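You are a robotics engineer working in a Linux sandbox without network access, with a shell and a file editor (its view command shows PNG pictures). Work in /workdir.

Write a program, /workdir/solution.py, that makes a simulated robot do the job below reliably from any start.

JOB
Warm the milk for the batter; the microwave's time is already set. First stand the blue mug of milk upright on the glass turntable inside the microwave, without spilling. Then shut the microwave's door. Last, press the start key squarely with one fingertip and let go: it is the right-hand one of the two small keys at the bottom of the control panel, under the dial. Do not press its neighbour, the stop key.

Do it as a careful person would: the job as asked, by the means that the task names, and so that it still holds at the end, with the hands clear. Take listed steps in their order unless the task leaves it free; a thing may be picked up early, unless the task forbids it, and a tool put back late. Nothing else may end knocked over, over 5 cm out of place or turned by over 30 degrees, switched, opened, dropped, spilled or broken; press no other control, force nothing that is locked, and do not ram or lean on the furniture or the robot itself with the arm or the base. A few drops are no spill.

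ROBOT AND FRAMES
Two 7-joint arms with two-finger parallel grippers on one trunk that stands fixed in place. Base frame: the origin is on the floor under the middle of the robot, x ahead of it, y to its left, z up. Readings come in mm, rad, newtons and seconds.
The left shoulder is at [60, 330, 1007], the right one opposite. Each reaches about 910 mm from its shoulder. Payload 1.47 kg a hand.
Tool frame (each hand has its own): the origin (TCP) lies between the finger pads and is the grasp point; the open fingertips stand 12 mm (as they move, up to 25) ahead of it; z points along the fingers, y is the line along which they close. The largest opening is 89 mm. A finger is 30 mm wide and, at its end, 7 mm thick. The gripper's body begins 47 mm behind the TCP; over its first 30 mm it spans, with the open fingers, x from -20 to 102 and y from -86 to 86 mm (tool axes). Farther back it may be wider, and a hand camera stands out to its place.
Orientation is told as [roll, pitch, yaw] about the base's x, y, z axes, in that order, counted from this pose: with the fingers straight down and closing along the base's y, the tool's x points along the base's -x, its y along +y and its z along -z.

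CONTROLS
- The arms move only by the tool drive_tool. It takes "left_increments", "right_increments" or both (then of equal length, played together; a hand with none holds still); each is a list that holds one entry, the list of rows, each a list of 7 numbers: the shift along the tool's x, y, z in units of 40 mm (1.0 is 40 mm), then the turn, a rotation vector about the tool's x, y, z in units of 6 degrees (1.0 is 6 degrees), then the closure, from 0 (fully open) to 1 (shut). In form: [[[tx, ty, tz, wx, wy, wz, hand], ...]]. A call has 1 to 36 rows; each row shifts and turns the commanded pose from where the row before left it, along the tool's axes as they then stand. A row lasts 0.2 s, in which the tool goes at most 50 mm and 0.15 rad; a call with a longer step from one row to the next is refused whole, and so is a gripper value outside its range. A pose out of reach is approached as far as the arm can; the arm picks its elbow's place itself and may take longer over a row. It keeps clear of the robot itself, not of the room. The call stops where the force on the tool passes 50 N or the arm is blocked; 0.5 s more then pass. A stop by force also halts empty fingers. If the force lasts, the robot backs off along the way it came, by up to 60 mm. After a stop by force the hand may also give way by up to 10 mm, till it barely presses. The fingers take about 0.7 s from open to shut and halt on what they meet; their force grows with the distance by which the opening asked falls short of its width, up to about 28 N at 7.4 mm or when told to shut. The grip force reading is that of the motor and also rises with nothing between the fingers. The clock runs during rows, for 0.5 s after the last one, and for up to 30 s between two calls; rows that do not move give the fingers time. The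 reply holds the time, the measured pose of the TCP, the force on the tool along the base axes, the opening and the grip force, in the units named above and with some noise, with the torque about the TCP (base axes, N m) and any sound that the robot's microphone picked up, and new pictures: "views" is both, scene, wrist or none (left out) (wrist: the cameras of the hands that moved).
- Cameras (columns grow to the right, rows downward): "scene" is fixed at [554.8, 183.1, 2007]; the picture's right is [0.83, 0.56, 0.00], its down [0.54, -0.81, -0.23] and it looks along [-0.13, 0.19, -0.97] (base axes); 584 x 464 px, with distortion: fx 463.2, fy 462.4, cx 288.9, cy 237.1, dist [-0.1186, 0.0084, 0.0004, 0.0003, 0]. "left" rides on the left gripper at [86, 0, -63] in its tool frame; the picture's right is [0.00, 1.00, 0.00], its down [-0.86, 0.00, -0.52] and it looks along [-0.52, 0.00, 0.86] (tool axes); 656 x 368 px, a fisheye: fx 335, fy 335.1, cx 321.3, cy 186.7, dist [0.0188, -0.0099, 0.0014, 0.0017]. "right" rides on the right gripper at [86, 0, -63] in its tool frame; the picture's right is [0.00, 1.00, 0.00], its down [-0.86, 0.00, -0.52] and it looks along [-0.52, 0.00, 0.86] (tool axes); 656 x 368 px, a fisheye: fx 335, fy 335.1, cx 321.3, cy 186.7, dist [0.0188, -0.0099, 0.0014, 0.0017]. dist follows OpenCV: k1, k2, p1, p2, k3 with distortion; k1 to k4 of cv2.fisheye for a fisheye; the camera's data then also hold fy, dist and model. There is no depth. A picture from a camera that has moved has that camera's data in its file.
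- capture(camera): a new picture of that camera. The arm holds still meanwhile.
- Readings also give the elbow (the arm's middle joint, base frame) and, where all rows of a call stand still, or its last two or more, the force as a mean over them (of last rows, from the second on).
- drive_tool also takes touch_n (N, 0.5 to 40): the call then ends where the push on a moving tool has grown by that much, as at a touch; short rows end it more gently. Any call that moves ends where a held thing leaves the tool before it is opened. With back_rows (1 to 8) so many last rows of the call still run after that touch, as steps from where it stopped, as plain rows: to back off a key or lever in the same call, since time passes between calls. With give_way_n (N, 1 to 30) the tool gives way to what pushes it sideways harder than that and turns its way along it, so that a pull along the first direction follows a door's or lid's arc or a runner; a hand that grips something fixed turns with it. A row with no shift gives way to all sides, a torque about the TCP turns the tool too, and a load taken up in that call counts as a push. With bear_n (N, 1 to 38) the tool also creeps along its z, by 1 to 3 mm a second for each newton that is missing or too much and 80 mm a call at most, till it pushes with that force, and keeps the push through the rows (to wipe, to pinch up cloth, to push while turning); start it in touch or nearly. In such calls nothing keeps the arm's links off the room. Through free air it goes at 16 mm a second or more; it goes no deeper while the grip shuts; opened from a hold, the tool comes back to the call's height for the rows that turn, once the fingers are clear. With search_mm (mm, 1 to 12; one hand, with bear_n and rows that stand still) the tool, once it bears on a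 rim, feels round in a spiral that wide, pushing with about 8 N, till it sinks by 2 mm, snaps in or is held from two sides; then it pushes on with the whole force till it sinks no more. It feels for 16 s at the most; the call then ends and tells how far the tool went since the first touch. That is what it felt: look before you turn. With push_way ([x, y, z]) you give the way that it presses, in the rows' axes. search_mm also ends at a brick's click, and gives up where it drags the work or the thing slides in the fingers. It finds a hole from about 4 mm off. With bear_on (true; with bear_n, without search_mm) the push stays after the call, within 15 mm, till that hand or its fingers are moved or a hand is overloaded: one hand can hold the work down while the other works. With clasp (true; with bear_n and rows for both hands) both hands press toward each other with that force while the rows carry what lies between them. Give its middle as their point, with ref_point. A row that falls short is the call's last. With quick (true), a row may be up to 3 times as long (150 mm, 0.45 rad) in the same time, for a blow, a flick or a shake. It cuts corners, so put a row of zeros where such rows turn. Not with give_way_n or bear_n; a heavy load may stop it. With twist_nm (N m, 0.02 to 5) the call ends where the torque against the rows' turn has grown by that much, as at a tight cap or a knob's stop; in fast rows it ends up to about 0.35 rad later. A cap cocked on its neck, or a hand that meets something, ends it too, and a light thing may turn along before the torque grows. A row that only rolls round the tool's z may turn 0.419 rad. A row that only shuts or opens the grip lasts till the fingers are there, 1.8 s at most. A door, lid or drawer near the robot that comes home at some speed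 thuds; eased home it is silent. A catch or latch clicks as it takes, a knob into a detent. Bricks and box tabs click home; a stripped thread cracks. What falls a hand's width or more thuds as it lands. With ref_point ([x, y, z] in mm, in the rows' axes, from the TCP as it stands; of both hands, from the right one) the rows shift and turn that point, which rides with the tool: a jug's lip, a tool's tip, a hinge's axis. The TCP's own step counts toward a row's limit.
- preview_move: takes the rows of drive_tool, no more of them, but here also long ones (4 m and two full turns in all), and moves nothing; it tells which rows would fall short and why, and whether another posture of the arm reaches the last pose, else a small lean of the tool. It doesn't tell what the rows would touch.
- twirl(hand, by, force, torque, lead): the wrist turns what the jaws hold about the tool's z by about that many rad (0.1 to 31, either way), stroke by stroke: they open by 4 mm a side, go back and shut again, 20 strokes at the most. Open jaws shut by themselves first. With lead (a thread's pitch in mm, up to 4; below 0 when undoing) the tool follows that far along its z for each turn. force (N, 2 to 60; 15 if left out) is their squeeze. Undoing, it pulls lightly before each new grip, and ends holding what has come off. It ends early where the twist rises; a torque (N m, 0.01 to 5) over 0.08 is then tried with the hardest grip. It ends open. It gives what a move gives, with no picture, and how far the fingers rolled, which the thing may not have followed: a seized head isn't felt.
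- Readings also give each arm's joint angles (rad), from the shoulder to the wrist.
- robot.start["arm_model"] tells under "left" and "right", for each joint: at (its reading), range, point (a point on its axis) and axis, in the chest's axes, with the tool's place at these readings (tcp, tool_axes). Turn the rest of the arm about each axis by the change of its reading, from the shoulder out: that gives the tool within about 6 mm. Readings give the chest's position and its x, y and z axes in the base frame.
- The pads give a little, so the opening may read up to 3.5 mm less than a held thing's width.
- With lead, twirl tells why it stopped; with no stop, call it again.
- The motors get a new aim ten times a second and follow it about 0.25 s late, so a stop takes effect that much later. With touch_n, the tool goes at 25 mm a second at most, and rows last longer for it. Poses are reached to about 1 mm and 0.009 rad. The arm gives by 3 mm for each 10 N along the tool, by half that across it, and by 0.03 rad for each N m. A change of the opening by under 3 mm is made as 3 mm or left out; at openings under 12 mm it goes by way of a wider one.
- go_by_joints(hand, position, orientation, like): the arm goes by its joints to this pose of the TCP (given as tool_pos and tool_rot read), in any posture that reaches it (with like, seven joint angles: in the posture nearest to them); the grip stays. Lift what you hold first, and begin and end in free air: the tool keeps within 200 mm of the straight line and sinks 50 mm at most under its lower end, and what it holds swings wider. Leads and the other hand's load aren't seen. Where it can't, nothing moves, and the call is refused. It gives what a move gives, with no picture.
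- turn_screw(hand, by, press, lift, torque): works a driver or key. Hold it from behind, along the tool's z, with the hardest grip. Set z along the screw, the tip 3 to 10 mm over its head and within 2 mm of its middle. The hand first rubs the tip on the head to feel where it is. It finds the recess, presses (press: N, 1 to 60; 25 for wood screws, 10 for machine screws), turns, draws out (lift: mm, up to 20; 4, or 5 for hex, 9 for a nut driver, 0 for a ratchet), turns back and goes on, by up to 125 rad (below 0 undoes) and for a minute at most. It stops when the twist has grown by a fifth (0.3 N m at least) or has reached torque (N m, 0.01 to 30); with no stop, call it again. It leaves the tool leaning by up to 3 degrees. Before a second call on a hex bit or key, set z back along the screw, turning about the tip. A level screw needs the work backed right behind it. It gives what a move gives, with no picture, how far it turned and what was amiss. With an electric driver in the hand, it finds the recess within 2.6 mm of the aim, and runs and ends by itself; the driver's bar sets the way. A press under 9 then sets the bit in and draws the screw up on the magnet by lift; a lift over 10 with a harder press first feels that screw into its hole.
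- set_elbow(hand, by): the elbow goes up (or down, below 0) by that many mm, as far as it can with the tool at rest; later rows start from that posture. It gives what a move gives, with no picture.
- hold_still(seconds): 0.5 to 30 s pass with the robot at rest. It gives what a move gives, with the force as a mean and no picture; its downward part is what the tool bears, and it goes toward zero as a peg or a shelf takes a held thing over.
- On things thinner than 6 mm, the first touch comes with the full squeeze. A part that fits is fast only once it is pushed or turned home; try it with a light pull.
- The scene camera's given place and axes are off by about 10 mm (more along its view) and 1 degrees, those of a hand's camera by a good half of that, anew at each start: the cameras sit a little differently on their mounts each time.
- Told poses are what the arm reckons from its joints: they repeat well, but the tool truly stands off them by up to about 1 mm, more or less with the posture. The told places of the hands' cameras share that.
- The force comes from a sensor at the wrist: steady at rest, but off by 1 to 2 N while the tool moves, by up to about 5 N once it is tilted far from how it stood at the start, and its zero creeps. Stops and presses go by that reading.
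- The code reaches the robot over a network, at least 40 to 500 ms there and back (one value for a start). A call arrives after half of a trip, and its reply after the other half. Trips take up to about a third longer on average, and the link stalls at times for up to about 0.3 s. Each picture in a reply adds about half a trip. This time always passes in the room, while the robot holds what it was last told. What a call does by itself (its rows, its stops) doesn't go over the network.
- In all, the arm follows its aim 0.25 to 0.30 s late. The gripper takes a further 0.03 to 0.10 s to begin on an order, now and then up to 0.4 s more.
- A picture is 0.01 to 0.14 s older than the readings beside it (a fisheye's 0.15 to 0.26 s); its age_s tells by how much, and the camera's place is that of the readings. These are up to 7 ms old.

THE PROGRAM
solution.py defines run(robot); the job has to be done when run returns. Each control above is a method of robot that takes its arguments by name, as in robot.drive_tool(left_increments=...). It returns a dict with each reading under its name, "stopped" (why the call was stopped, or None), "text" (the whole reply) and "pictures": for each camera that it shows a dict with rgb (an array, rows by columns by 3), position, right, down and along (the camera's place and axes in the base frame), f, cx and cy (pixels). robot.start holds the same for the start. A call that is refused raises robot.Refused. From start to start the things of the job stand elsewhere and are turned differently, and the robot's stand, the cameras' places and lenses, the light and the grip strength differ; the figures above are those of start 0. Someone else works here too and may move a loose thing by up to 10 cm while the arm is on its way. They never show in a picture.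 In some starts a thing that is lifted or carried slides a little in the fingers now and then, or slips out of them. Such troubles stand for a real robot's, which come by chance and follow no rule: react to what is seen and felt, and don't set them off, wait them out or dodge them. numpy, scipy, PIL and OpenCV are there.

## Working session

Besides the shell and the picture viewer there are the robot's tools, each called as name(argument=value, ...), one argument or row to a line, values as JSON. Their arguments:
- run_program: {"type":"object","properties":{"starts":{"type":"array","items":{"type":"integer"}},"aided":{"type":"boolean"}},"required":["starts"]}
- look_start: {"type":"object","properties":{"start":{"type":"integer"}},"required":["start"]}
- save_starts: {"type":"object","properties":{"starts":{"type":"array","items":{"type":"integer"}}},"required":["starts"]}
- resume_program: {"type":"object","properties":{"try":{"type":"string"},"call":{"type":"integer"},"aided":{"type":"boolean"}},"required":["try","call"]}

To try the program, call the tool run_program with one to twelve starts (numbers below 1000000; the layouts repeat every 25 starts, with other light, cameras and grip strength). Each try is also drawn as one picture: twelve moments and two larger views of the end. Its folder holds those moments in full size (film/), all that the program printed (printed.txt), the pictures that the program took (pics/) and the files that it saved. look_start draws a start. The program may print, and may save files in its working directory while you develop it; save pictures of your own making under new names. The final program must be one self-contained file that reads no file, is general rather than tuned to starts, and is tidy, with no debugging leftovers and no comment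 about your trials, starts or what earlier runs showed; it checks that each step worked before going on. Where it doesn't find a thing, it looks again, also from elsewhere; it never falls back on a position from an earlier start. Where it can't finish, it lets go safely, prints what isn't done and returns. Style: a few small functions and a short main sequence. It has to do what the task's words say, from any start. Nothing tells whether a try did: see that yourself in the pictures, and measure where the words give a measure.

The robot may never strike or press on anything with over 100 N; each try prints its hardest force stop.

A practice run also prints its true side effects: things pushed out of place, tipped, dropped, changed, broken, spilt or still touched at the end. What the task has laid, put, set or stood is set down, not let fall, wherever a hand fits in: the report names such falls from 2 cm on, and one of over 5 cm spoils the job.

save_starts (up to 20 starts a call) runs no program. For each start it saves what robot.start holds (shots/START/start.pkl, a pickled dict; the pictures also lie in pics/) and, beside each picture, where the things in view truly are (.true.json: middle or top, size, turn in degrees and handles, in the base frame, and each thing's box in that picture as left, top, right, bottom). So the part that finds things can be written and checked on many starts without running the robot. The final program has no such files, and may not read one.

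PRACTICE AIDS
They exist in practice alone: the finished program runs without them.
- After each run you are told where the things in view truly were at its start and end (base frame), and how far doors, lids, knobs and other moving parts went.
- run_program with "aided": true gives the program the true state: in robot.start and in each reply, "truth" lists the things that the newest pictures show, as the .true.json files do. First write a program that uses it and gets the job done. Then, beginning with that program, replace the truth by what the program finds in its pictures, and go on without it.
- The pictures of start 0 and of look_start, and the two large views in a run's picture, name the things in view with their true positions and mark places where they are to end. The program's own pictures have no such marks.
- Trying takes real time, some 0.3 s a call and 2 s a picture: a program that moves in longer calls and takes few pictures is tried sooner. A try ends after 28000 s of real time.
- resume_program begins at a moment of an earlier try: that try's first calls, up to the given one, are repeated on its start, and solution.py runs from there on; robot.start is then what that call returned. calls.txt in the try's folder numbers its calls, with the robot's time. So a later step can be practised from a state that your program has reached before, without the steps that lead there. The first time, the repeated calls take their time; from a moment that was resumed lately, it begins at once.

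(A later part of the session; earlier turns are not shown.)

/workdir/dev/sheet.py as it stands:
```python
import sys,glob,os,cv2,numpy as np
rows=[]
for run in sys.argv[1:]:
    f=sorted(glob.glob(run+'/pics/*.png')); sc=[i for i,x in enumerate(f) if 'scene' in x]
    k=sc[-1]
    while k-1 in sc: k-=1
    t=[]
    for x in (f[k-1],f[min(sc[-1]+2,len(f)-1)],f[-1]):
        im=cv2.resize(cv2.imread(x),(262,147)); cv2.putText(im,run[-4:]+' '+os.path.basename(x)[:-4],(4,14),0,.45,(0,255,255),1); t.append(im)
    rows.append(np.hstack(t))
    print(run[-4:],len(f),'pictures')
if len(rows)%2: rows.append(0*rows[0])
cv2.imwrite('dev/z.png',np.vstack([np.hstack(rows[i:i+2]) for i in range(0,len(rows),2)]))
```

View /workdir/dev/z.png

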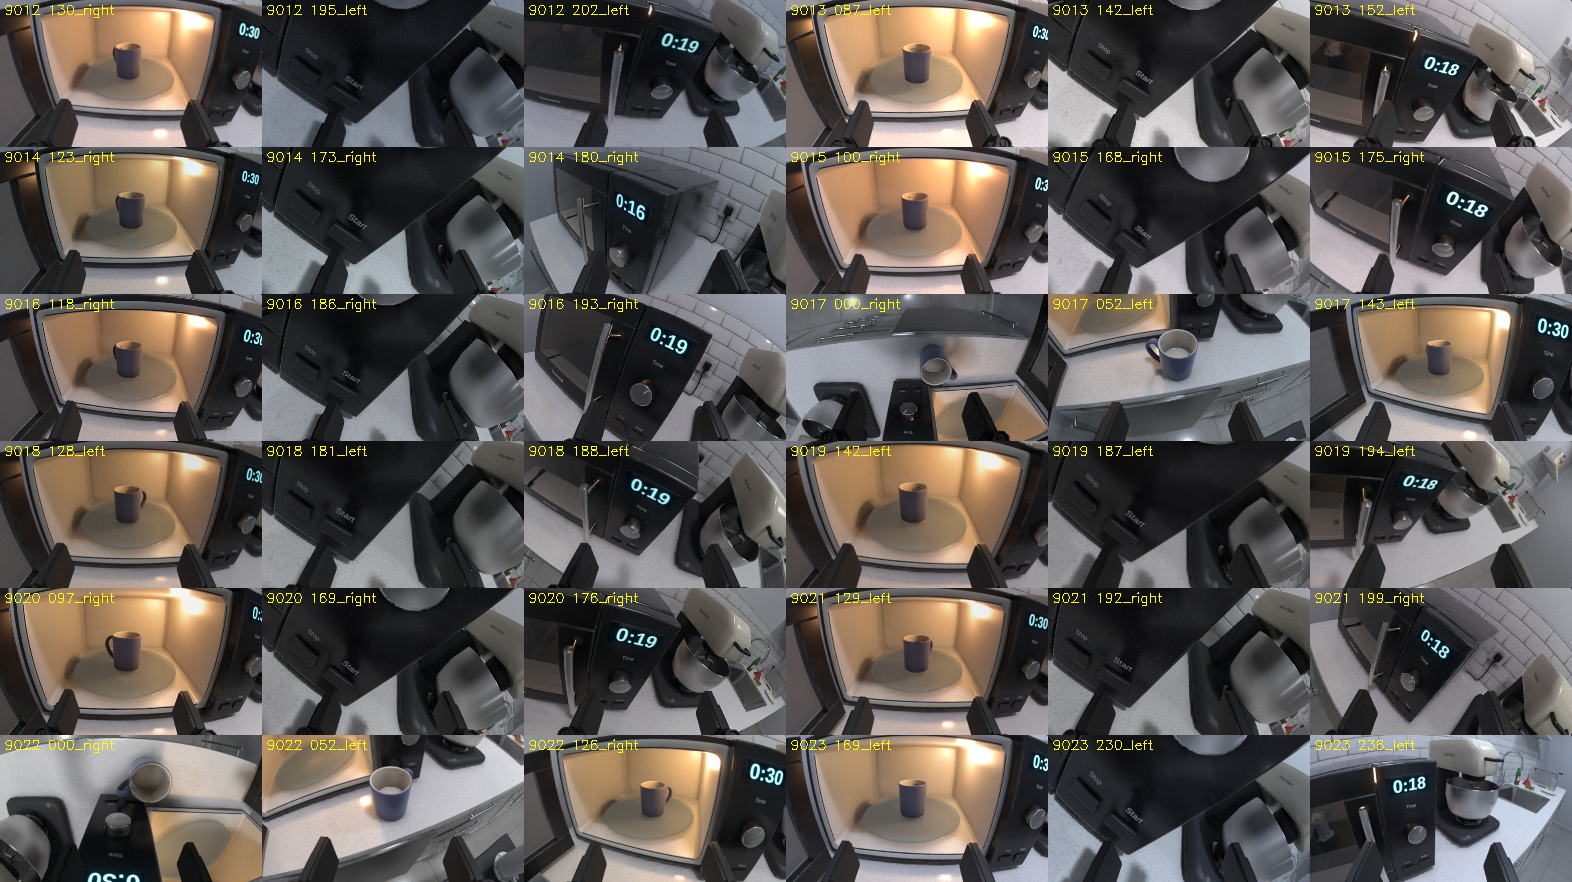

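run_program(
  starts=[9024,9025,9026,9027,9028,9029,9030,9031,9032,9033,9034,9035],
  aided=false,
)

```text
start 9024: the program ran to its end; ended at 360 s after 157 calls; force stops 0; side effects: none; picture: runs/054_start9024/film.png
truly, at the start (base frame, mm): mug middle [444.0, -344.0, 957.0], turned 6.0 degrees; microwave plate top [696.0, 214.0, 962.0], turned -89.0 degrees; microwave door middle [311.0, 421.0, 1061.0], turned to 100.0 degrees (shut 0.0, open 100.0); microwave start button middle [504.0, -48.0, 959.0], slid to -0.0 (shut 0.0, open 2.0); microwave stop button middle [503.0, -4.0, 959.0], slid to -0.0 (shut 0.0, open 2.0); microwave time dial middle [495.0, -26.0, 1067.0], turned to 30.0 degrees (shut 0.0, open 330.0); stand mixer beater middle [627.0, -315.0, 1036.0], turned to -0.0 degrees (shut 0.0, open 180.0); stand mixer head middle [708.0, -313.0, 1196.0], turned to -0.0 degrees (shut 0.0, open 50.0); mixer bowl middle [628.0, -333.0, 1026.0], turned -89.0 degrees
truly, at the end (base frame, mm): mug middle [650.0, 207.0, 1009.0], turned 101.0 degrees; microwave door middle [515.0, 219.0, 1061.0], turned to -0.0 degrees (shut 0.0, open 100.0); microwave start button middle [504.0, -48.0, 959.0], slid to -0.0 (shut 0.0, open 2.0); microwave stop button middle [503.0, -4.0, 959.0], slid to -0.0 (shut 0.0, open 2.0); microwave time dial middle [495.0, -26.0, 1067.0], turned to 30.0 degrees (shut 0.0, open 330.0); microwave turntable middle [696.0, 214.0, 958.0], turned to 383.8 degrees (shut 0.0, open 90.0); stand mixer beater middle [627.0, -315.0, 1036.0], turned to -0.0 degrees (shut 0.0, open 180.0); mixer bowl middle [628.0, -333.0, 1026.0], turned -89.0 degrees
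truly, parts that move: microwave door turns from 0 (shut) to 100 (open) degrees: 100 at the start, -0 to 100 on the way, -0 at the end; microwave start button slides from 0 (shut) to 2 (open) mm: -0 at the start, -0 to 1.4 on the way, -0 at the end; microwave stop button slides from 0 (shut) to 2 (open) mm: -0 at the start, -0 to -0 on the way, -0 at the end; microwave time dial turns from 0 (shut) to 330 (open) degrees: 30 at the start, 30 to 30 on the way, 30 at the end; stand mixer beater turns from 0 (shut) to 180 (open) degrees: -0 at the start, -0 to -0 on the way, -0 at the end; stand mixer head turns from 0 (shut) to 50 (open) degrees: -0 at the start, -0 to -0 on the way, -0 at the end; microwave turntable turns from 0 (shut) to 90 (open) degrees: 0 at the start, 0 to 383.8 on the way, 383.8 at the end; stand mixer speed dial turns from 0 (shut) to 120 (open) degrees: 0 at the start, 0 to 0 on the way, 0 at the end

start 9025: the program ran to its end; ended at 285 s after 126 calls; force stops 0; side effects: none; picture: runs/054_start9025/film.png
truly, at the start (base frame, mm): mug middle [802.0, 262.0, 957.0], turned -21.0 degrees; microwave plate top [609.0, 787.0, 962.0], turned -43.0 degrees; microwave door middle [194.0, 652.0, 1061.0], turned to 100.0 degrees (shut 0.0, open 100.0); microwave start button middle [665.0, 467.0, 959.0], slid to -0.0 (shut 0.0, open 2.0); microwave stop button middle [633.0, 497.0, 959.0], slid to -0.0 (shut 0.0, open 2.0); microwave time dial middle [643.0, 475.0, 1067.0], turned to 30.0 degrees (shut 0.0, open 330.0); microwave turntable middle [609.0, 787.0, 958.0], turned to 0.0 degrees (shut 0.0, open 90.0)
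truly, at the end (base frame, mm): mug middle [616.0, 788.0, 1009.0], turned 45.0 degrees; microwave door middle [481.0, 660.0, 1061.0], turned to -0.0 degrees (shut 0.0, open 100.0); microwave start button middle [665.0, 467.0, 959.0], slid to -0.0 (shut 0.0, open 2.0); microwave stop button middle [633.0, 497.0, 959.0], slid to -0.0 (shut 0.0, open 2.0); microwave time dial middle [643.0, 475.0, 1067.0], turned to 30.0 degrees (shut 0.0, open 330.0); stand mixer beater middle [944.0, 371.0, 1036.0], turned to -0.0 degrees (shut 0.0, open 180.0); mixer bowl middle [957.0, 359.0, 1026.0], turned -43.0 degrees; stand mixer head middle [998.0, 431.0, 1196.0], turned to -0.0 degrees (shut 0.0, open 50.0); microwave turntable middle [609.0, 787.0, 958.0], turned to 379.8 degrees (shut 0.0, open 90.0)
truly, parts that move: microwave door turns from 0 (shut) to 100 (open) degrees: 100 at the start, -0 to 100 on the way, -0 at the end; microwave start button slides from 0 (shut) to 2 (open) mm: -0 at the start, -0 to 2 on the way, -0 at the end; microwave stop button slides from 0 (shut) to 2 (open) mm: -0 at the start, -0 to -0 on the way, -0 at the end; microwave time dial turns from 0 (shut) to 330 (open) degrees: 30 at the start, 30 to 30 on the way, 30 at the end; microwave turntable turns from 0 (shut) to 90 (open) degrees: 0 at the start, 0 to 379.8 on the way, 379.8 at the end; stand mixer beater turns from 0 (shut) to 180 (open) degrees: -0 at the start, -0 to -0 on the way, -0 at the end; stand mixer head turns from 0 (shut) to 50 (open) degrees: -0 at the start, -0 to -0 on the way, -0 at the end; top kitchen unit drawer slides from 0 (shut) to 475 (open) mm: 0 at the start, 0 to 0 on the way, 0 at the end

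start 9026: the program ran to its end; ended at 339 s after 140 calls; force stops 0; side effects: none; picture: runs/054_start9026/film.png
truly, at the start (base frame, mm): mug middle [223.0, -683.0, 957.0], turned 20.0 degrees; microwave plate top [708.0, -636.0, 962.0], turned -142.0 degrees; microwave door middle [639.0, -204.0, 1061.0], turned to 100.0 degrees (shut 0.0, open 100.0); microwave start button middle [383.0, -641.0, 959.0], slid to -0.0 (shut 0.0, open 2.0); microwave stop button middle [418.0, -614.0, 959.0], slid to -0.0 (shut 0.0, open 2.0); stand mixer beater middle [245.0, -901.0, 1036.0], turned to -0.0 degrees (shut 0.0, open 180.0); mixer bowl middle [231.0, -913.0, 1026.0], turned -142.0 degrees; stand mixer head middle [295.0, -965.0, 1196.0], turned to -0.0 degrees (shut 0.0, open 50.0); microwave time dial middle [395.0, -621.0, 1067.0], turned to 30.0 degrees (shut 0.0, open 330.0); stand mixer speed dial middle [284.0, -1068.0, 1198.0], turned to 0.0 degrees (shut 0.0, open 120.0); stand mixer middle [288.0, -956.0, 1022.0], turned -142.0 degrees
truly, at the end (base frame, mm): mug middle [690.0, -613.0, 1009.0], turned 115.0 degrees; microwave plate top [708.0, -636.0, 962.0], turned -27.0 degrees; microwave door middle [603.0, -489.0, 1061.0], turned to -0.0 degrees (shut 0.0, open 100.0); microwave start button middle [383.0, -641.0, 959.0], slid to -0.0 (shut 0.0, open 2.0); microwave stop button middle [418.0, -614.0, 959.0], slid to -0.0 (shut 0.0, open 2.0); microwave time dial middle [395.0, -621.0, 1067.0], turned to 30.0 degrees (shut 0.0, open 330.0); stand mixer beater middle [245.0, -901.0, 1036.0], turned to -0.0 degrees (shut 0.0, open 180.0); mixer bowl middle [231.0, -913.0, 1026.0], turned -142.0 degrees; stand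 mixer head middle [295.0, -965.0, 1196.0], turned to -0.0 degrees (shut 0.0, open 50.0)
truly, parts that move: microwave door turns from 0 (shut) to 100 (open) degrees: 100 at the start, -0 to 100 on the way, -0 at the end; microwave start button slides from 0 (shut) to 2 (open) mm: -0 at the start, -0 to 2 on the way, -0 at the end; microwave stop button slides from 0 (shut) to 2 (open) mm: -0 at the start, -0 to -0 on the way, -0 at the end; stand mixer beater turns from 0 (shut) to 180 (open) degrees: -0 at the start, -0 to -0 on the way, -0 at the end; stand mixer head turns from 0 (shut) to 50 (open) degrees: -0 at the start, -0 to -0 on the way, -0 at the end; microwave time dial turns from 0 (shut) to 330 (open) degrees: 30 at the start, 30 to 30 on the way, 30 at the end; stand mixer speed dial turns from 0 (shut) to 120 (open) degrees: 0 at the start, 0 to 0 on the way, 0 at the end; top kitchen unit drawer slides from 0 (shut) to 475 (open) mm: 0 at the start, 0 to 0 on the way, 0 at the end

start 9027: the program ran to its end; ended at 374 s after 150 calls; force stops 0; side effects: none; picture: runs/054_start9027/film.png
truly, at the start (base frame, mm): mug middle [638.0, 105.0, 957.0], turned -170.0 degrees; microwave plate top [869.0, 304.0, 962.0], turned -83.0 degrees; microwave door middle [466.0, 471.0, 1061.0], turned to 100.0 degrees (shut 0.0, open 100.0); microwave start button middle [704.0, 24.0, 959.0], slid to -0.0 (shut 0.0, open 2.0); microwave stop button middle [699.0, 68.0, 959.0], slid to -0.0 (shut 0.0, open 2.0); microwave time dial middle [693.0, 45.0, 1067.0], turned to 30.0 degrees (shut 0.0, open 330.0)
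truly, at the end (base frame, mm): mug middle [872.0, 321.0, 1009.0], turned 105.0 degrees; microwave door middle [689.0, 291.0, 1061.0], turned to -0.0 degrees (shut 0.0, open 100.0); microwave start button middle [704.0, 24.0, 959.0], slid to -0.0 (shut 0.0, open 2.0); microwave stop button middle [699.0, 68.0, 959.0], slid to -0.0 (shut 0.0, open 2.0); microwave time dial middle [693.0, 45.0, 1067.0], turned to 30.0 degrees (shut 0.0, open 330.0); microwave turntable middle [869.0, 304.0, 958.0], turned to 451.4 degrees (shut 0.0, open 90.0)
truly, parts that move: microwave door turns from 0 (shut) to 100 (open) degrees: 100 at the start, -0 to 100 on the way, -0 at the end; microwave start button slides from 0 (shut) to 2 (open) mm: -0 at the start, -0 to 1.6 on the way, -0 at the end; microwave stop button slides from 0 (shut) to 2 (open) mm: -0 at the start, -0 to -0 on the way, -0 at the end; microwave time dial turns from 0 (shut) to 330 (open) degrees: 30 at the start, 30 to 30 on the way, 30 at the end; microwave turntable turns from 0 (shut) to 90 (open) degrees: 0 at the start, 0 to 451.4 on the way, 451.4 at the end; stand mixer beater turns from 0 (shut) to 180 (open) degrees: -0 at the start, -0 to -0 on the way, -0 at the end; top kitchen unit drawer slides from 0 (shut) to 475 (open) mm: 0 at the start, 0 to 0 on the way, 0 at the end; stand mixer head turns from 0 (shut) to 50 (open) degrees: -0 at the start, -0 to -0 on the way, -0 at the end

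start 9028: the program ran to its end; ended at 382 s after 143 calls; force stops 0; side effects: none; picture: runs/054_start9028/film.png
truly, at the start (base frame, mm): mug middle [726.0, -357.0, 957.0], turned -72.0 degrees; microwave plate top [951.0, 144.0, 962.0], turned -86.0 degrees; microwave door middle [557.0, 332.0, 1061.0], turned to 100.0 degrees (shut 0.0, open 100.0); microwave start button middle [772.0, -126.0, 959.0], slid to -0.0 (shut 0.0, open 2.0); microwave stop button middle [769.0, -82.0, 959.0], slid to -0.0 (shut 0.0, open 2.0)
truly, at the end (base frame, mm): mug middle [935.0, 134.0, 1009.0], turned 54.0 degrees; microwave door middle [771.0, 141.0, 1061.0], turned to -0.0 degrees (shut 0.0, open 100.0); microwave start button middle [772.0, -126.0, 959.0], slid to -0.0 (shut 0.0, open 2.0); microwave stop button middle [769.0, -82.0, 959.0], slid to -0.0 (shut 0.0, open 2.0); microwave time dial middle [761.0, -105.0, 1067.0], turned to 30.0 degrees (shut 0.0, open 330.0); stand mixer beater middle [908.0, -387.0, 1036.0], turned to -0.0 degrees (shut 0.0, open 180.0); mixer bowl middle [909.0, -406.0, 1026.0], turned -86.0 degrees; stand mixer head middle [989.0, -382.0, 1196.0], turned to -0.0 degrees (shut 0.0, open 50.0)
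truly, parts that move: microwave door turns from 0 (shut) to 100 (open) degrees: 100 at the start, -0 to 100 on the way, -0 at the end; microwave start button slides from 0 (shut) to 2 (open) mm: -0 at the start, -0 to 2 on the way, -0 at the end; microwave stop button slides from 0 (shut) to 2 (open) mm: -0 at the start, -0 to -0 on the way, -0 at the end; microwave time dial turns from 0 (shut) to 330 (open) degrees: 30 at the start, 30 to 30 on the way, 30 at the end; stand mixer beater turns from 0 (shut) to 180 (open) degrees: -0 at the start, -0 to -0 on the way, -0 at the end; stand mixer head turns from 0 (shut) to 50 (open) degrees: -0 at the start, -0 to -0 on the way, -0 at the end; top kitchen unit drawer slides from 0 (shut) to 475 (open) mm: 0 at the start, 0 to 0 on the way, 0 at the end; second kitchen unit drawer slides from 0 (shut) to 475 (open) mm: 0 at the start, 0 to 0 on the way, 0 at the end

start 9029: the program ran to its end; ended at 147 s after 70 calls; force stops 0; side effects: none; picture: runs/054_start9029/film.png
truly, at the start (base frame, mm): mug middle [366.0, 65.0, 957.0], turned -42.0 degrees; microwave plate top [647.0, 192.0, 962.0], turned -91.0 degrees; microwave door middle [270.0, 413.0, 1061.0], turned to 100.0 degrees (shut 0.0, open 100.0); microwave start button middle [446.0, -62.0, 959.0], slid to -0.0 (shut 0.0, open 2.0); microwave stop button middle [446.0, -18.0, 959.0], slid to -0.0 (shut 0.0, open 2.0); microwave time dial middle [437.0, -40.0, 1067.0], turned to 30.0 degrees (shut 0.0, open 330.0)
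truly, at the end (base frame, mm): mug middle [654.0, 169.0, 1009.0], turned -52.0 degrees; microwave plate top [647.0, 192.0, 962.0], turned -91.0 degrees; microwave door middle [270.0, 413.0, 1061.0], turned to 100.0 degrees (shut 0.0, open 100.0); microwave start button middle [446.0, -62.0, 959.0], slid to -0.0 (shut 0.0, open 2.0); microwave stop button middle [446.0, -18.0, 959.0], slid to -0.0 (shut 0.0, open 2.0); microwave time dial middle [437.0, -40.0, 1067.0], turned to 30.0 degrees (shut 0.0, open 330.0); microwave turntable middle [647.0, 192.0, 958.0], turned to -0.0 degrees (shut 0.0, open 90.0)
truly, parts that move: microwave door turns from 0 (shut) to 100 (open) degrees: 100 at the start, 100 to 100 on the way, 100 at the end; microwave start button slides from 0 (shut) to 2 (open) mm: -0 at the start, -0 to -0 on the way, -0 at the end; microwave stop button slides from 0 (shut) to 2 (open) mm: -0 at the start, -0 to -0 on the way, -0 at the end; microwave time dial turns from 0 (shut) to 330 (open) degrees: 30 at the start, 30 to 30 on the way, 30 at the end; microwave turntable turns from 0 (shut) to 90 (open) degrees: 0 at the start, 0 to 0 on the way, -0 at the end; stand mixer head turns from 0 (shut) to 50 (open) degrees: -0 at the start, -0 to -0 on the way, -0 at the end; stand mixer beater turns from 0 (shut) to 180 (open) degrees: -0 at the start, -0 to -0 on the way, -0 at the end
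Not done: shutting the door, pressing the start key; the robot's shoulder stands in the door's swing.

start 9030: the program ran to its end; ended at 378 s after 141 calls; force stops 0; side effects: none; picture: runs/054_start9030/film.png
truly, at the start (base frame, mm): mug middle [259.0, -761.0, 957.0], turned 66.0 degrees; microwave plate top [818.0, -545.0, 962.0], turned -134.0 degrees; microwave door middle [690.0, -127.0, 1061.0], turned to 100.0 degrees (shut 0.0, open 100.0); microwave start button middle [497.0, -595.0, 959.0], slid to -0.0 (shut 0.0, open 2.0); microwave stop button middle [527.0, -564.0, 959.0], slid to -0.0 (shut 0.0, open 2.0); stand mixer beater middle [396.0, -872.0, 1036.0], turned to -0.0 degrees (shut 0.0, open 180.0); mixer bowl middle [384.0, -885.0, 1026.0], turned -134.0 degrees; stand mixer head middle [455.0, -928.0, 1196.0], turned to -0.0 degrees (shut 0.0, open 50.0)
truly, at the end (base frame, mm): mug middle [818.0, -531.0, 1009.0], turned 97.0 degrees; microwave plate top [818.0, -545.0, 962.0], turned -77.0 degrees; microwave door middle [693.0, -414.0, 1061.0], turned to -0.0 degrees (shut 0.0, open 100.0); microwave start button middle [497.0, -595.0, 959.0], slid to -0.0 (shut 0.0, open 2.0); microwave stop button middle [527.0, -564.0, 959.0], slid to -0.0 (shut 0.0, open 2.0); microwave time dial middle [506.0, -573.0, 1067.0], turned to 30.0 degrees (shut 0.0, open 330.0); stand mixer beater middle [396.0, -872.0, 1036.0], turned to -0.0 degrees (shut 0.0, open 180.0); mixer bowl middle [384.0, -885.0, 1026.0], turned -134.0 degrees; microwave turntable middle [818.0, -545.0, 958.0], turned to 416.8 degrees (shut 0.0, open 90.0); stand mixer head middle [455.0, -928.0, 1196.0], turned to -0.0 degrees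 (shut 0.0, open 50.0)
truly, parts that move: microwave door turns from 0 (shut) to 100 (open) degrees: 100 at the start, -0 to 100 on the way, -0 at the end; microwave start button slides from 0 (shut) to 2 (open) mm: -0 at the start, -0 to 1 on the way, -0 at the end; microwave stop button slides from 0 (shut) to 2 (open) mm: -0 at the start, -0 to -0 on the way, -0 at the end; stand mixer beater turns from 0 (shut) to 180 (open) degrees: -0 at the start, -0 to -0 on the way, -0 at the end; stand mixer head turns from 0 (shut) to 50 (open) degrees: -0 at the start, -0 to -0 on the way, -0 at the end; stand mixer speed dial turns from 0 (shut) to 120 (open) degrees: 0 at the start, 0 to 0 on the way, 0 at the end; microwave time dial turns from 0 (shut) to 330 (open) degrees: 30 at the start, 30 to 30 on the way, 30 at the end; top kitchen unit drawer slides from 0 (shut) to 475 (open) mm: 0 at the start, 0 to 0 on the way, 0 at the end

start 9031: the program ran to its end; ended at 311 s after 125 calls; force stops 0; side effects: none; picture: runs/054_start9031/film.png
truly, at the start (base frame, mm): mug middle [219.0, -792.0, 957.0], turned -138.0 degrees; microwave plate top [784.0, -607.0, 962.0], turned -138.0 degrees; microwave door middle [687.0, -180.0, 1061.0], turned to 100.0 degrees (shut 0.0, open 100.0); microwave start button middle [461.0, -634.0, 959.0], slid to -0.0 (shut 0.0, open 2.0); microwave stop button middle [493.0, -604.0, 959.0], slid to -0.0 (shut 0.0, open 2.0); stand mixer beater middle [340.0, -902.0, 1036.0], turned to -0.0 degrees (shut 0.0, open 180.0); mixer bowl middle [327.0, -915.0, 1026.0], turned -138.0 degrees; stand mixer head middle [395.0, -962.0, 1196.0], turned to -0.0 degrees (shut 0.0, open 50.0); microwave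 time dial middle [471.0, -612.0, 1067.0], turned to 30.0 degrees (shut 0.0, open 330.0)
truly, at the end (base frame, mm): mug middle [780.0, -617.0, 1009.0], turned -71.0 degrees; microwave plate top [784.0, -607.0, 962.0], turned -109.0 degrees; microwave door middle [669.0, -467.0, 1061.0], turned to 0.0 degrees (shut 0.0, open 100.0); microwave start button middle [461.0, -634.0, 959.0], slid to -0.0 (shut 0.0, open 2.0); microwave stop button middle [493.0, -604.0, 959.0], slid to -0.0 (shut 0.0, open 2.0); microwave time dial middle [471.0, -612.0, 1067.0], turned to 30.0 degrees (shut 0.0, open 330.0); stand mixer beater middle [340.0, -902.0, 1036.0], turned to -0.0 degrees (shut 0.0, open 180.0); mixer bowl middle [327.0, -915.0, 1026.0], turned -138.0 degrees; stand mixer head middle [395.0, -962.0, 1196.0], turned to -0.0 degrees (shut 0.0, open 50.0); stand mixer middle [387.0, -954.0, 1022.0], turned -138.0 degrees
truly, parts that move: microwave door turns from 0 (shut) to 100 (open) degrees: 100 at the start, -0 to 100 on the way, 0 at the end; microwave start button slides from 0 (shut) to 2 (open) mm: -0 at the start, -0 to 1.6 on the way, -0 at the end; microwave stop button slides from 0 (shut) to 2 (open) mm: -0 at the start, -0 to -0 on the way, -0 at the end; stand mixer beater turns from 0 (shut) to 180 (open) degrees: -0 at the start, -0 to -0 on the way, -0 at the end; stand mixer head turns from 0 (shut) to 50 (open) degrees: -0 at the start, -0 to -0 on the way, -0 at the end; microwave time dial turns from 0 (shut) to 330 (open) degrees: 30 at the start, 30 to 30 on the way, 30 at the end; stand mixer speed dial turns from 0 (shut) to 120 (open) degrees: 0 at the start, 0 to 0 on the way, 0 at the end; top kitchen unit drawer slides from 0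 (shut) to 475 (open) mm: 0 at the start, 0 to 0 on the way, 0 at the end

start 9032: the program ran to its end; ended at 398 s after 166 calls; force stops 0; side effects: none; picture: runs/054_start9032/film.png
truly, at the start (base frame, mm): mug middle [701.0, -237.0, 957.0], turned 167.0 degrees; microwave plate top [956.0, 196.0, 962.0], turned -87.0 degrees; microwave door middle [563.0, 388.0, 1061.0], turned to 100.0 degrees (shut 0.0, open 100.0); microwave start button middle [775.0, -73.0, 959.0], slid to -0.0 (shut 0.0, open 2.0); microwave stop button middle [772.0, -29.0, 959.0], slid to -0.0 (shut 0.0, open 2.0); microwave time dial middle [764.0, -51.0, 1067.0], turned to 30.0 degrees (shut 0.0, open 330.0)
truly, at the end (base frame, mm): microwave door middle [775.0, 194.0, 1061.0], turned to -0.0 degrees (shut 0.0, open 100.0); microwave start button middle [775.0, -73.0, 959.0], slid to -0.0 (shut 0.0, open 2.0); microwave stop button middle [772.0, -29.0, 959.0], slid to -0.0 (shut 0.0, open 2.0); microwave time dial middle [764.0, -51.0, 1067.0], turned to 30.0 degrees (shut 0.0, open 330.0); stand mixer beater middle [909.0, -335.0, 1036.0], turned to -0.0 degrees (shut 0.0, open 180.0); mixer bowl middle [910.0, -353.0, 1026.0], turned -87.0 degrees; stand mixer head middle [989.0, -330.0, 1196.0], turned to -0.0 degrees (shut 0.0, open 50.0); stand mixer middle [978.0, -331.0, 1022.0], turned -87.0 degrees
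truly, parts that move: microwave door turns from 0 (shut) to 100 (open) degrees: 100 at the start, -0 to 100 on the way, -0 at the end; microwave start button slides from 0 (shut) to 2 (open) mm: -0 at the start, -0 to 1.3 on the way, -0 at the end; microwave stop button slides from 0 (shut) to 2 (open) mm: -0 at the start, -0 to -0 on the way, -0 at the end; microwave time dial turns from 0 (shut) to 330 (open) degrees: 30 at the start, 30 to 30 on the way, 30 at the end; stand mixer beater turns from 0 (shut) to 180 (open) degrees: -0 at the start, -0 to -0 on the way, -0 at the end; stand mixer head turns from 0 (shut) to 50 (open) degrees: -0 at the start, -0 to -0 on the way, -0 at the end; top kitchen unit drawer slides from 0 (shut) to 475 (open) mm: 0 at the start, 0 to 0 on the way, 0 at the end; second kitchen unit drawer slides from 0 (shut) to 475 (open) mm: 0 at the start, 0 to 0 on the way, 0 at the end

start 9033: the program ran to its end; ended at 351 s after 140 calls; force stops 0; side effects: none; picture: runs/054_start9033/film.png
truly, at the start (base frame, mm): mug middle [428.0, -541.0, 957.0], turned 48.0 degrees; microwave plate top [769.0, -631.0, 962.0], turned -138.0 degrees; microwave door middle [672.0, -205.0, 1061.0], turned to 100.0 degrees (shut 0.0, open 100.0); microwave start button middle [445.0, -658.0, 959.0], slid to -0.0 (shut 0.0, open 2.0); microwave stop button middle [478.0, -629.0, 959.0], slid to -0.0 (shut 0.0, open 2.0); microwave time dial middle [455.0, -637.0, 1067.0], turned to 30.0 degrees (shut 0.0, open 330.0)
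truly, at the end (base frame, mm): mug middle [783.0, -611.0, 1009.0], turned 32.0 degrees; microwave plate top [769.0, -631.0, 962.0], turned -102.0 degrees; microwave door middle [654.0, -492.0, 1061.0], turned to -0.0 degrees (shut 0.0, open 100.0); microwave start button middle [445.0, -658.0, 959.0], slid to -0.0 (shut 0.0, open 2.0); microwave stop button middle [478.0, -629.0, 959.0], slid to -0.0 (shut 0.0, open 2.0); microwave time dial middle [455.0, -637.0, 1067.0], turned to 30.0 degrees (shut 0.0, open 330.0); stand mixer beater middle [325.0, -927.0, 1036.0], turned to -0.0 degrees (shut 0.0, open 180.0); mixer bowl middle [311.0, -939.0, 1026.0], turned -138.0 degrees; stand mixer head middle [379.0, -987.0, 1196.0], turned to -0.0 degrees (shut 0.0, open 50.0); stand mixer middle [371.0, -979.0, 1022.0], turned -138.0 degrees
truly, parts that move: microwave door turns from 0 (shut) to 100 (open) degrees: 100 at the start, -0 to 100 on the way, -0 at the end; microwave start button slides from 0 (shut) to 2 (open) mm: -0 at the start, -0 to 1 on the way, -0 at the end; microwave stop button slides from 0 (shut) to 2 (open) mm: -0 at the start, -0 to -0 on the way, -0 at the end; microwave time dial turns from 0 (shut) to 330 (open) degrees: 30 at the start, 30 to 30 on the way, 30 at the end; stand mixer head turns from 0 (shut) to 50 (open) degrees: -0 at the start, -0 to -0 on the way, -0 at the end; stand mixer beater turns from 0 (shut) to 180 (open) degrees: -0 at the start, -0 to -0 on the way, -0 at the end; top kitchen unit drawer slides from 0 (shut) to 475 (open) mm: 0 at the start, 0 to 0 on the way, 0 at the end; microwave turntable turns from 0 (shut) to 90 (open) degrees: 0 at the start, 0 to 194.7 on the way, 194.7 at the end

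start 9034: the program ran to its end; ended at 390 s after 157 calls; force stops 0; side effects: none; picture: runs/054_start9034/film.png
truly, at the start (base frame, mm): mug middle [678.0, -393.0, 957.0], turned -14.0 degrees; microwave plate top [929.0, 151.0, 962.0], turned -89.0 degrees; microwave door middle [543.0, 357.0, 1061.0], turned to 100.0 degrees (shut 0.0, open 100.0); microwave start button middle [738.0, -111.0, 959.0], slid to -0.0 (shut 0.0, open 2.0); microwave stop button middle [737.0, -67.0, 959.0], slid to -0.0 (shut 0.0, open 2.0)
truly, at the end (base frame, mm): microwave door middle [748.0, 156.0, 1061.0], turned to -0.0 degrees (shut 0.0, open 100.0); microwave start button middle [738.0, -111.0, 959.0], slid to -0.0 (shut 0.0, open 2.0); microwave stop button middle [737.0, -67.0, 959.0], slid to -0.0 (shut 0.0, open 2.0); microwave time dial middle [728.0, -89.0, 1067.0], turned to 30.0 degrees (shut 0.0, open 330.0); stand mixer beater middle [862.0, -378.0, 1036.0], turned to -0.0 degrees (shut 0.0, open 180.0); mixer bowl middle [862.0, -396.0, 1026.0], turned -89.0 degrees; stand mixer head middle [943.0, -376.0, 1196.0], turned to -0.0 degrees (shut 0.0, open 50.0)
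truly, parts that move: microwave door turns from 0 (shut) to 100 (open) degrees: 100 at the start, -0 to 100 on the way, -0 at the end; microwave start button slides from 0 (shut) to 2 (open) mm: -0 at the start, -0 to 1.5 on the way, -0 at the end; microwave stop button slides from 0 (shut) to 2 (open) mm: -0 at the start, -0 to -0 on the way, -0 at the end; microwave time dial turns from 0 (shut) to 330 (open) degrees: 30 at the start, 30 to 30 on the way, 30 at the end; stand mixer head turns from 0 (shut) to 50 (open) degrees: -0 at the start, -0 to -0 on the way, -0 at the end; stand mixer beater turns from 0 (shut) to 180 (open) degrees: -0 at the start, -0 to -0 on the way, -0 at the end; top kitchen unit drawer slides from 0 (shut) to 475 (open) mm: 0 at the start, 0 to 0 on the way, 0 at the end; second kitchen unit drawer slides from 0 (shut) to 475 (open) mm: 0 at the start, 0 to 0 on the way, 0 at the end

start 9035: the program ran to its end; ended at 387 s after 167 calls; force stops 0; side effects: none; picture: runs/054_start9035/film.png
truly, at the start (base frame, mm): mug middle [488.0, 177.0, 957.0], turned -173.0 degrees; microwave plate top [749.0, 305.0, 962.0], turned -84.0 degrees; microwave door middle [349.0, 480.0, 1061.0], turned to 100.0 degrees (shut 0.0, open 100.0); microwave start button middle [579.0, 28.0, 959.0], slid to -0.0 (shut 0.0, open 2.0); microwave stop button middle [575.0, 72.0, 959.0], slid to -0.0 (shut 0.0, open 2.0); microwave time dial middle [568.0, 49.0, 1067.0], turned to 30.0 degrees (shut 0.0, open 330.0)
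truly, at the end (base frame, mm): mug middle [764.0, 306.0, 1009.0], turned -17.0 degrees; microwave door middle [569.0, 295.0, 1061.0], turned to -0.0 degrees (shut 0.0, open 100.0); microwave start button middle [579.0, 28.0, 959.0], slid to -0.0 (shut 0.0, open 2.0); microwave stop button middle [575.0, 72.0, 959.0], slid to -0.0 (shut 0.0, open 2.0); microwave time dial middle [568.0, 49.0, 1067.0], turned to 30.0 degrees (shut 0.0, open 330.0); stand mixer beater middle [724.0, -228.0, 1036.0], turned to -0.0 degrees (shut 0.0, open 180.0); mixer bowl middle [726.0, -246.0, 1026.0], turned -84.0 degrees; microwave turntable middle [749.0, 305.0, 958.0], turned to 387.1 degrees (shut 0.0, open 90.0); stand mixer head middle [804.0, -220.0, 1196.0], turned to -0.0 degrees (shut 0.0, open 50.0)
truly, parts that move: microwave door turns from 0 (shut) to 100 (open) degrees: 100 at the start, -0 to 100 on the way, -0 at the end; microwave start button slides from 0 (shut) to 2 (open) mm: -0 at the start, -0 to 1.3 on the way, -0 at the end; microwave stop button slides from 0 (shut) to 2 (open) mm: -0 at the start, -0 to -0 on the way, -0 at the end; microwave time dial turns from 0 (shut) to 330 (open) degrees: 30 at the start, 30 to 30 on the way, 30 at the end; stand mixer head turns from 0 (shut) to 50 (open) degrees: -0 at the start, -0 to -0 on the way, -0 at the end; microwave turntable turns from 0 (shut) to 90 (open) degrees: 0 at the start, 0 to 387.1 on the way, 387.1 at the end; stand mixer beater turns from 0 (shut) to 180 (open) degrees: -0 at the start, -0 to -0 on the way, -0 at the end; top kitchen unit drawer slides from 0 (shut) to 475 (open) mm: 0 at the start, 0 to 0 on the way, 0 at the end
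```

```bash
cd /workdir && OMP_NUM_THREADS=1 python3 dev/sheet.py runs/054_* && for d in runs/05[234]_*; do s=$(cat $d/printed.txt); [ -n "$s" ] && echo "$d: $s"; done
```

```text
9024 17 pictures
9025 15 pictures
9026 15 pictures
9027 17 pictures
9028 17 pictures
9029 10 pictures
9030 15 pictures
9031 15 pictures
9032 17 pictures
9033 15 pictures
9034 17 pictures
9035 20 pictures
runs/052_start9004: Not done: shutting the door, pressing the start key; the robot's shoulder stands in the door's swing.
runs/053_start9017: Not done: shutting the door, pressing the start key; the robot's shoulder stands in the door's swing.
runs/053_start9022: Not done: shutting the door, pressing the start key; the robot's shoulder stands in the door's swing.
runs/054_start9029: Not done: shutting the door, pressing the start key; the robot's shoulder stands in the door's swing.
```

View /workdir/dev/z.png

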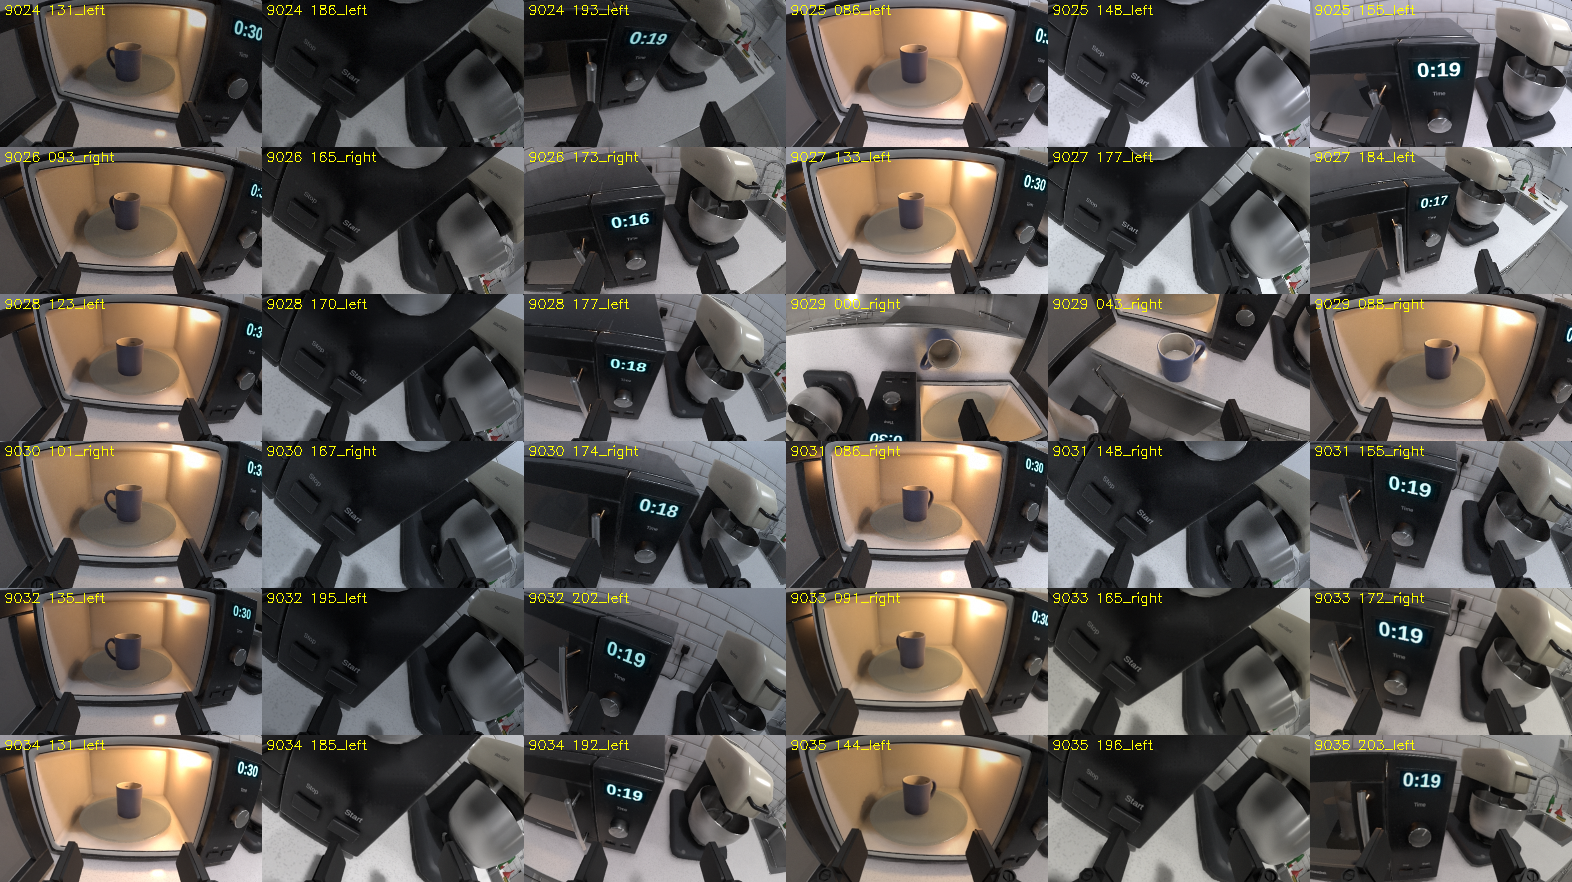

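```bash
cd /workdir && cmp solution.py dev/clean_052.py && echo same && grep -n -i "shoulder\|TIGHT" solution.py; grep -n "open(\|pickle\|imwrite\|truth\|TRUTH" solution.py; sed -n '/^def shut_door/,$p' solution.py | head -330
```

```text
same
163:SHOULDER = {"left": shift(60, 330, 1007), "right": shift(60, -330, 1007)}
220:    pose, poses = SHOULDER[hand], []
294:SHOULDER_DOUBT = 2.0   # a shoulder cannot make way: whatever may just clear it is given a try
295:TIGHT = 1000.0         # the cost of a gap too narrow to plan with, yet no reason to give up a plan
339:    """A cost that grows as a gap narrows, is TIGHT just under the least one, and then infinite."""
341:    return np.select([gap < least - 2.5, gap < least], [np.inf, TIGHT], roomy)
349:    room = np.where(room.min(-1) > -SHOULDER_DOUBT, room[..., LINK_OF_BALL > 0].min(-1), 0)
379:    costs = np.array([cost + hand_cost(world, options, i) if cost < TIGHT else cost
384:        reach = np.linalg.norm(wrists - SHOULDER[hand][:3, 3], axis=-1).max(1)
385:        usable = np.flatnonzero((costs < TIGHT) & (reach < 720))
400:            checked += cost < TIGHT
401:            if cost < (best.cost if best else TIGHT):
1362:    near_shoulder = min(room_for_door(world, side, world.rest[side]) for side in SIDE) < 10
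1363:    rig.drive(hand, swing, touch_n=5 if near_shoulder else 12)
1371:    if near_shoulder and not through_swing:
1372:        raise Failed("the door meets the robot's shoulder")
1377:    if min(room_for_door(world, hand, world.rest[hand]) for hand in SIDE) < -SHOULDER_DOUBT:
1378:        raise Failed("the robot's shoulder stands in the door's swing")
def shut_door(rig, world):
    if min(room_for_door(world, hand, world.rest[hand]) for hand in SIDE) < -SHOULDER_DOUBT:
        raise Failed("the robot's shoulder stands in the door's swing")
    for halfway in (45, 45, 60, 35, 50, 70, 30, 45):
        if push_door(rig, world, rad(halfway) if world.door > rad(halfway + 12) else 0):
            return
    raise Failed("the door did not latch")


def touch_key(rig, world, hand, poses, force):
    """Line up with the panel and press, given the poses before and on the key in the oven's frame."""
    oven, share = line_up(see(rig, world, hand), world.oven)
    if share > 0.5:
        near, key = oven @ poses
        poised = deeper(world, key, -7)
        if not rig.drive(hand, [near, poised], 4, touch_n=4) and distance(rig.pose(hand), poised) < 3:
            rig.drive(hand, deeper(world, key, 8 + 0.3 * force), 0.6, touch_n=force)
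        rig.drive(hand, near, 6)


def press_key(rig, world, plan, force):
    """Go from a view of the clock to the start key and back; tell whether the clock changed."""
    hand, way_in = plan.hand, plan.path[:KEY_STEPS[0] + 1]
    poses = np.linalg.inv(world.oven) @ plan.path[[KEY_STEPS[0], -1]]
    before = display_patch(see(rig, world, hand), world.oven)
    if not rig.drive(hand, way_in):
        touch_key(rig, world, hand, poses, force)
    rig.retrace(hand, way_in)
    views = (View(hand, rig.picture(hand), rig, world.mounts) for _ in range(4))
    return any(before @ display_patch(view, world.oven) < 0.93 for view in views)


def press_start(rig, world):
    for force in (12, 12, 14, 14, 18, 18, 25, 35):
        options, clicks = key_options(world, 1000), rig.clicks
        plan = choose(world, options, 5000)
        if rig.begin(world, plan) and still_fits(world, plan.hand, options, plan.index):
            if press_key(rig, world, plan, force):
                return
            if rig.clicks > clicks:
                raise Failed("the key clicked, but the clock was not seen to run")
    raise Failed("the start key could not be pressed")


def run(robot):
    rig = Rig(robot)
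    steps = {"standing the mug on the turntable": place_mug, "shutting the door": shut_door,
             "pressing the start key": press_start}
    try:
        world = find_oven(rig)
        survey(rig, world)
        for name, step in list(steps.items()):
            step(rig, world)
            del steps[name]
    except (Failed, robot.Refused) as trouble:
        print(f"Not done: {', '.join(steps)}; {trouble}.")
```

```bash
cd /workdir && ls dev | head -100; ls -d runs/*start17 runs/*start4 runs/*start22 2>/dev/null
```

```text
a.txt
aided1.py
b.txt
base0.py
brief.sh
build.sh
clean_033.py
clean_037.py
clean_047.py
clean_052.py
common.py
dims.pkl
e1.py
e2.py
e3.py
e4.py
ed.py
fitdims.py
hops.npy
hops.pkl
kin0.py
logs.py
m0.png
m18.png
m9.png
mont.py
montage.py
o1.txt
o2.txt
o3.txt
offline.py
p1.py
peek.py
presspic.py
probe1.py
probe2.py
probe3.py
probe4.py
sheet.py
sol.py
solution_final.py
solution_run016.py
spy.py
t1.py
t10.py
t11.py
t12.py
t13.py
t14.py
t15.py
t16.py
t2.py
t3.py
t4.py
t5.py
t6.py
t7.py
t8.py
t9.py
trace.py
v1.py
v10.py
v11.py
v12.py
v13.py
v14.py
v15.py
v16.py
v17.py
v18.py
v19.py
v2.py
v20.py
v21.py
v22.py
v23.py
v24.py
v25.py
v26.py
v27.py
v3.py
v4.py
v5.py
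v6.py
v7.py
v8.py
v9.py
vt.py
w1.py
w10.py
w11.py
w12.py
w13.py
w2.py
w3.py
w4.py
w5.py
w6.py
w7.py
w8.py
runs/007_start17
runs/007_start22
runs/007_start4
runs/008_start17
runs/012_start17
```

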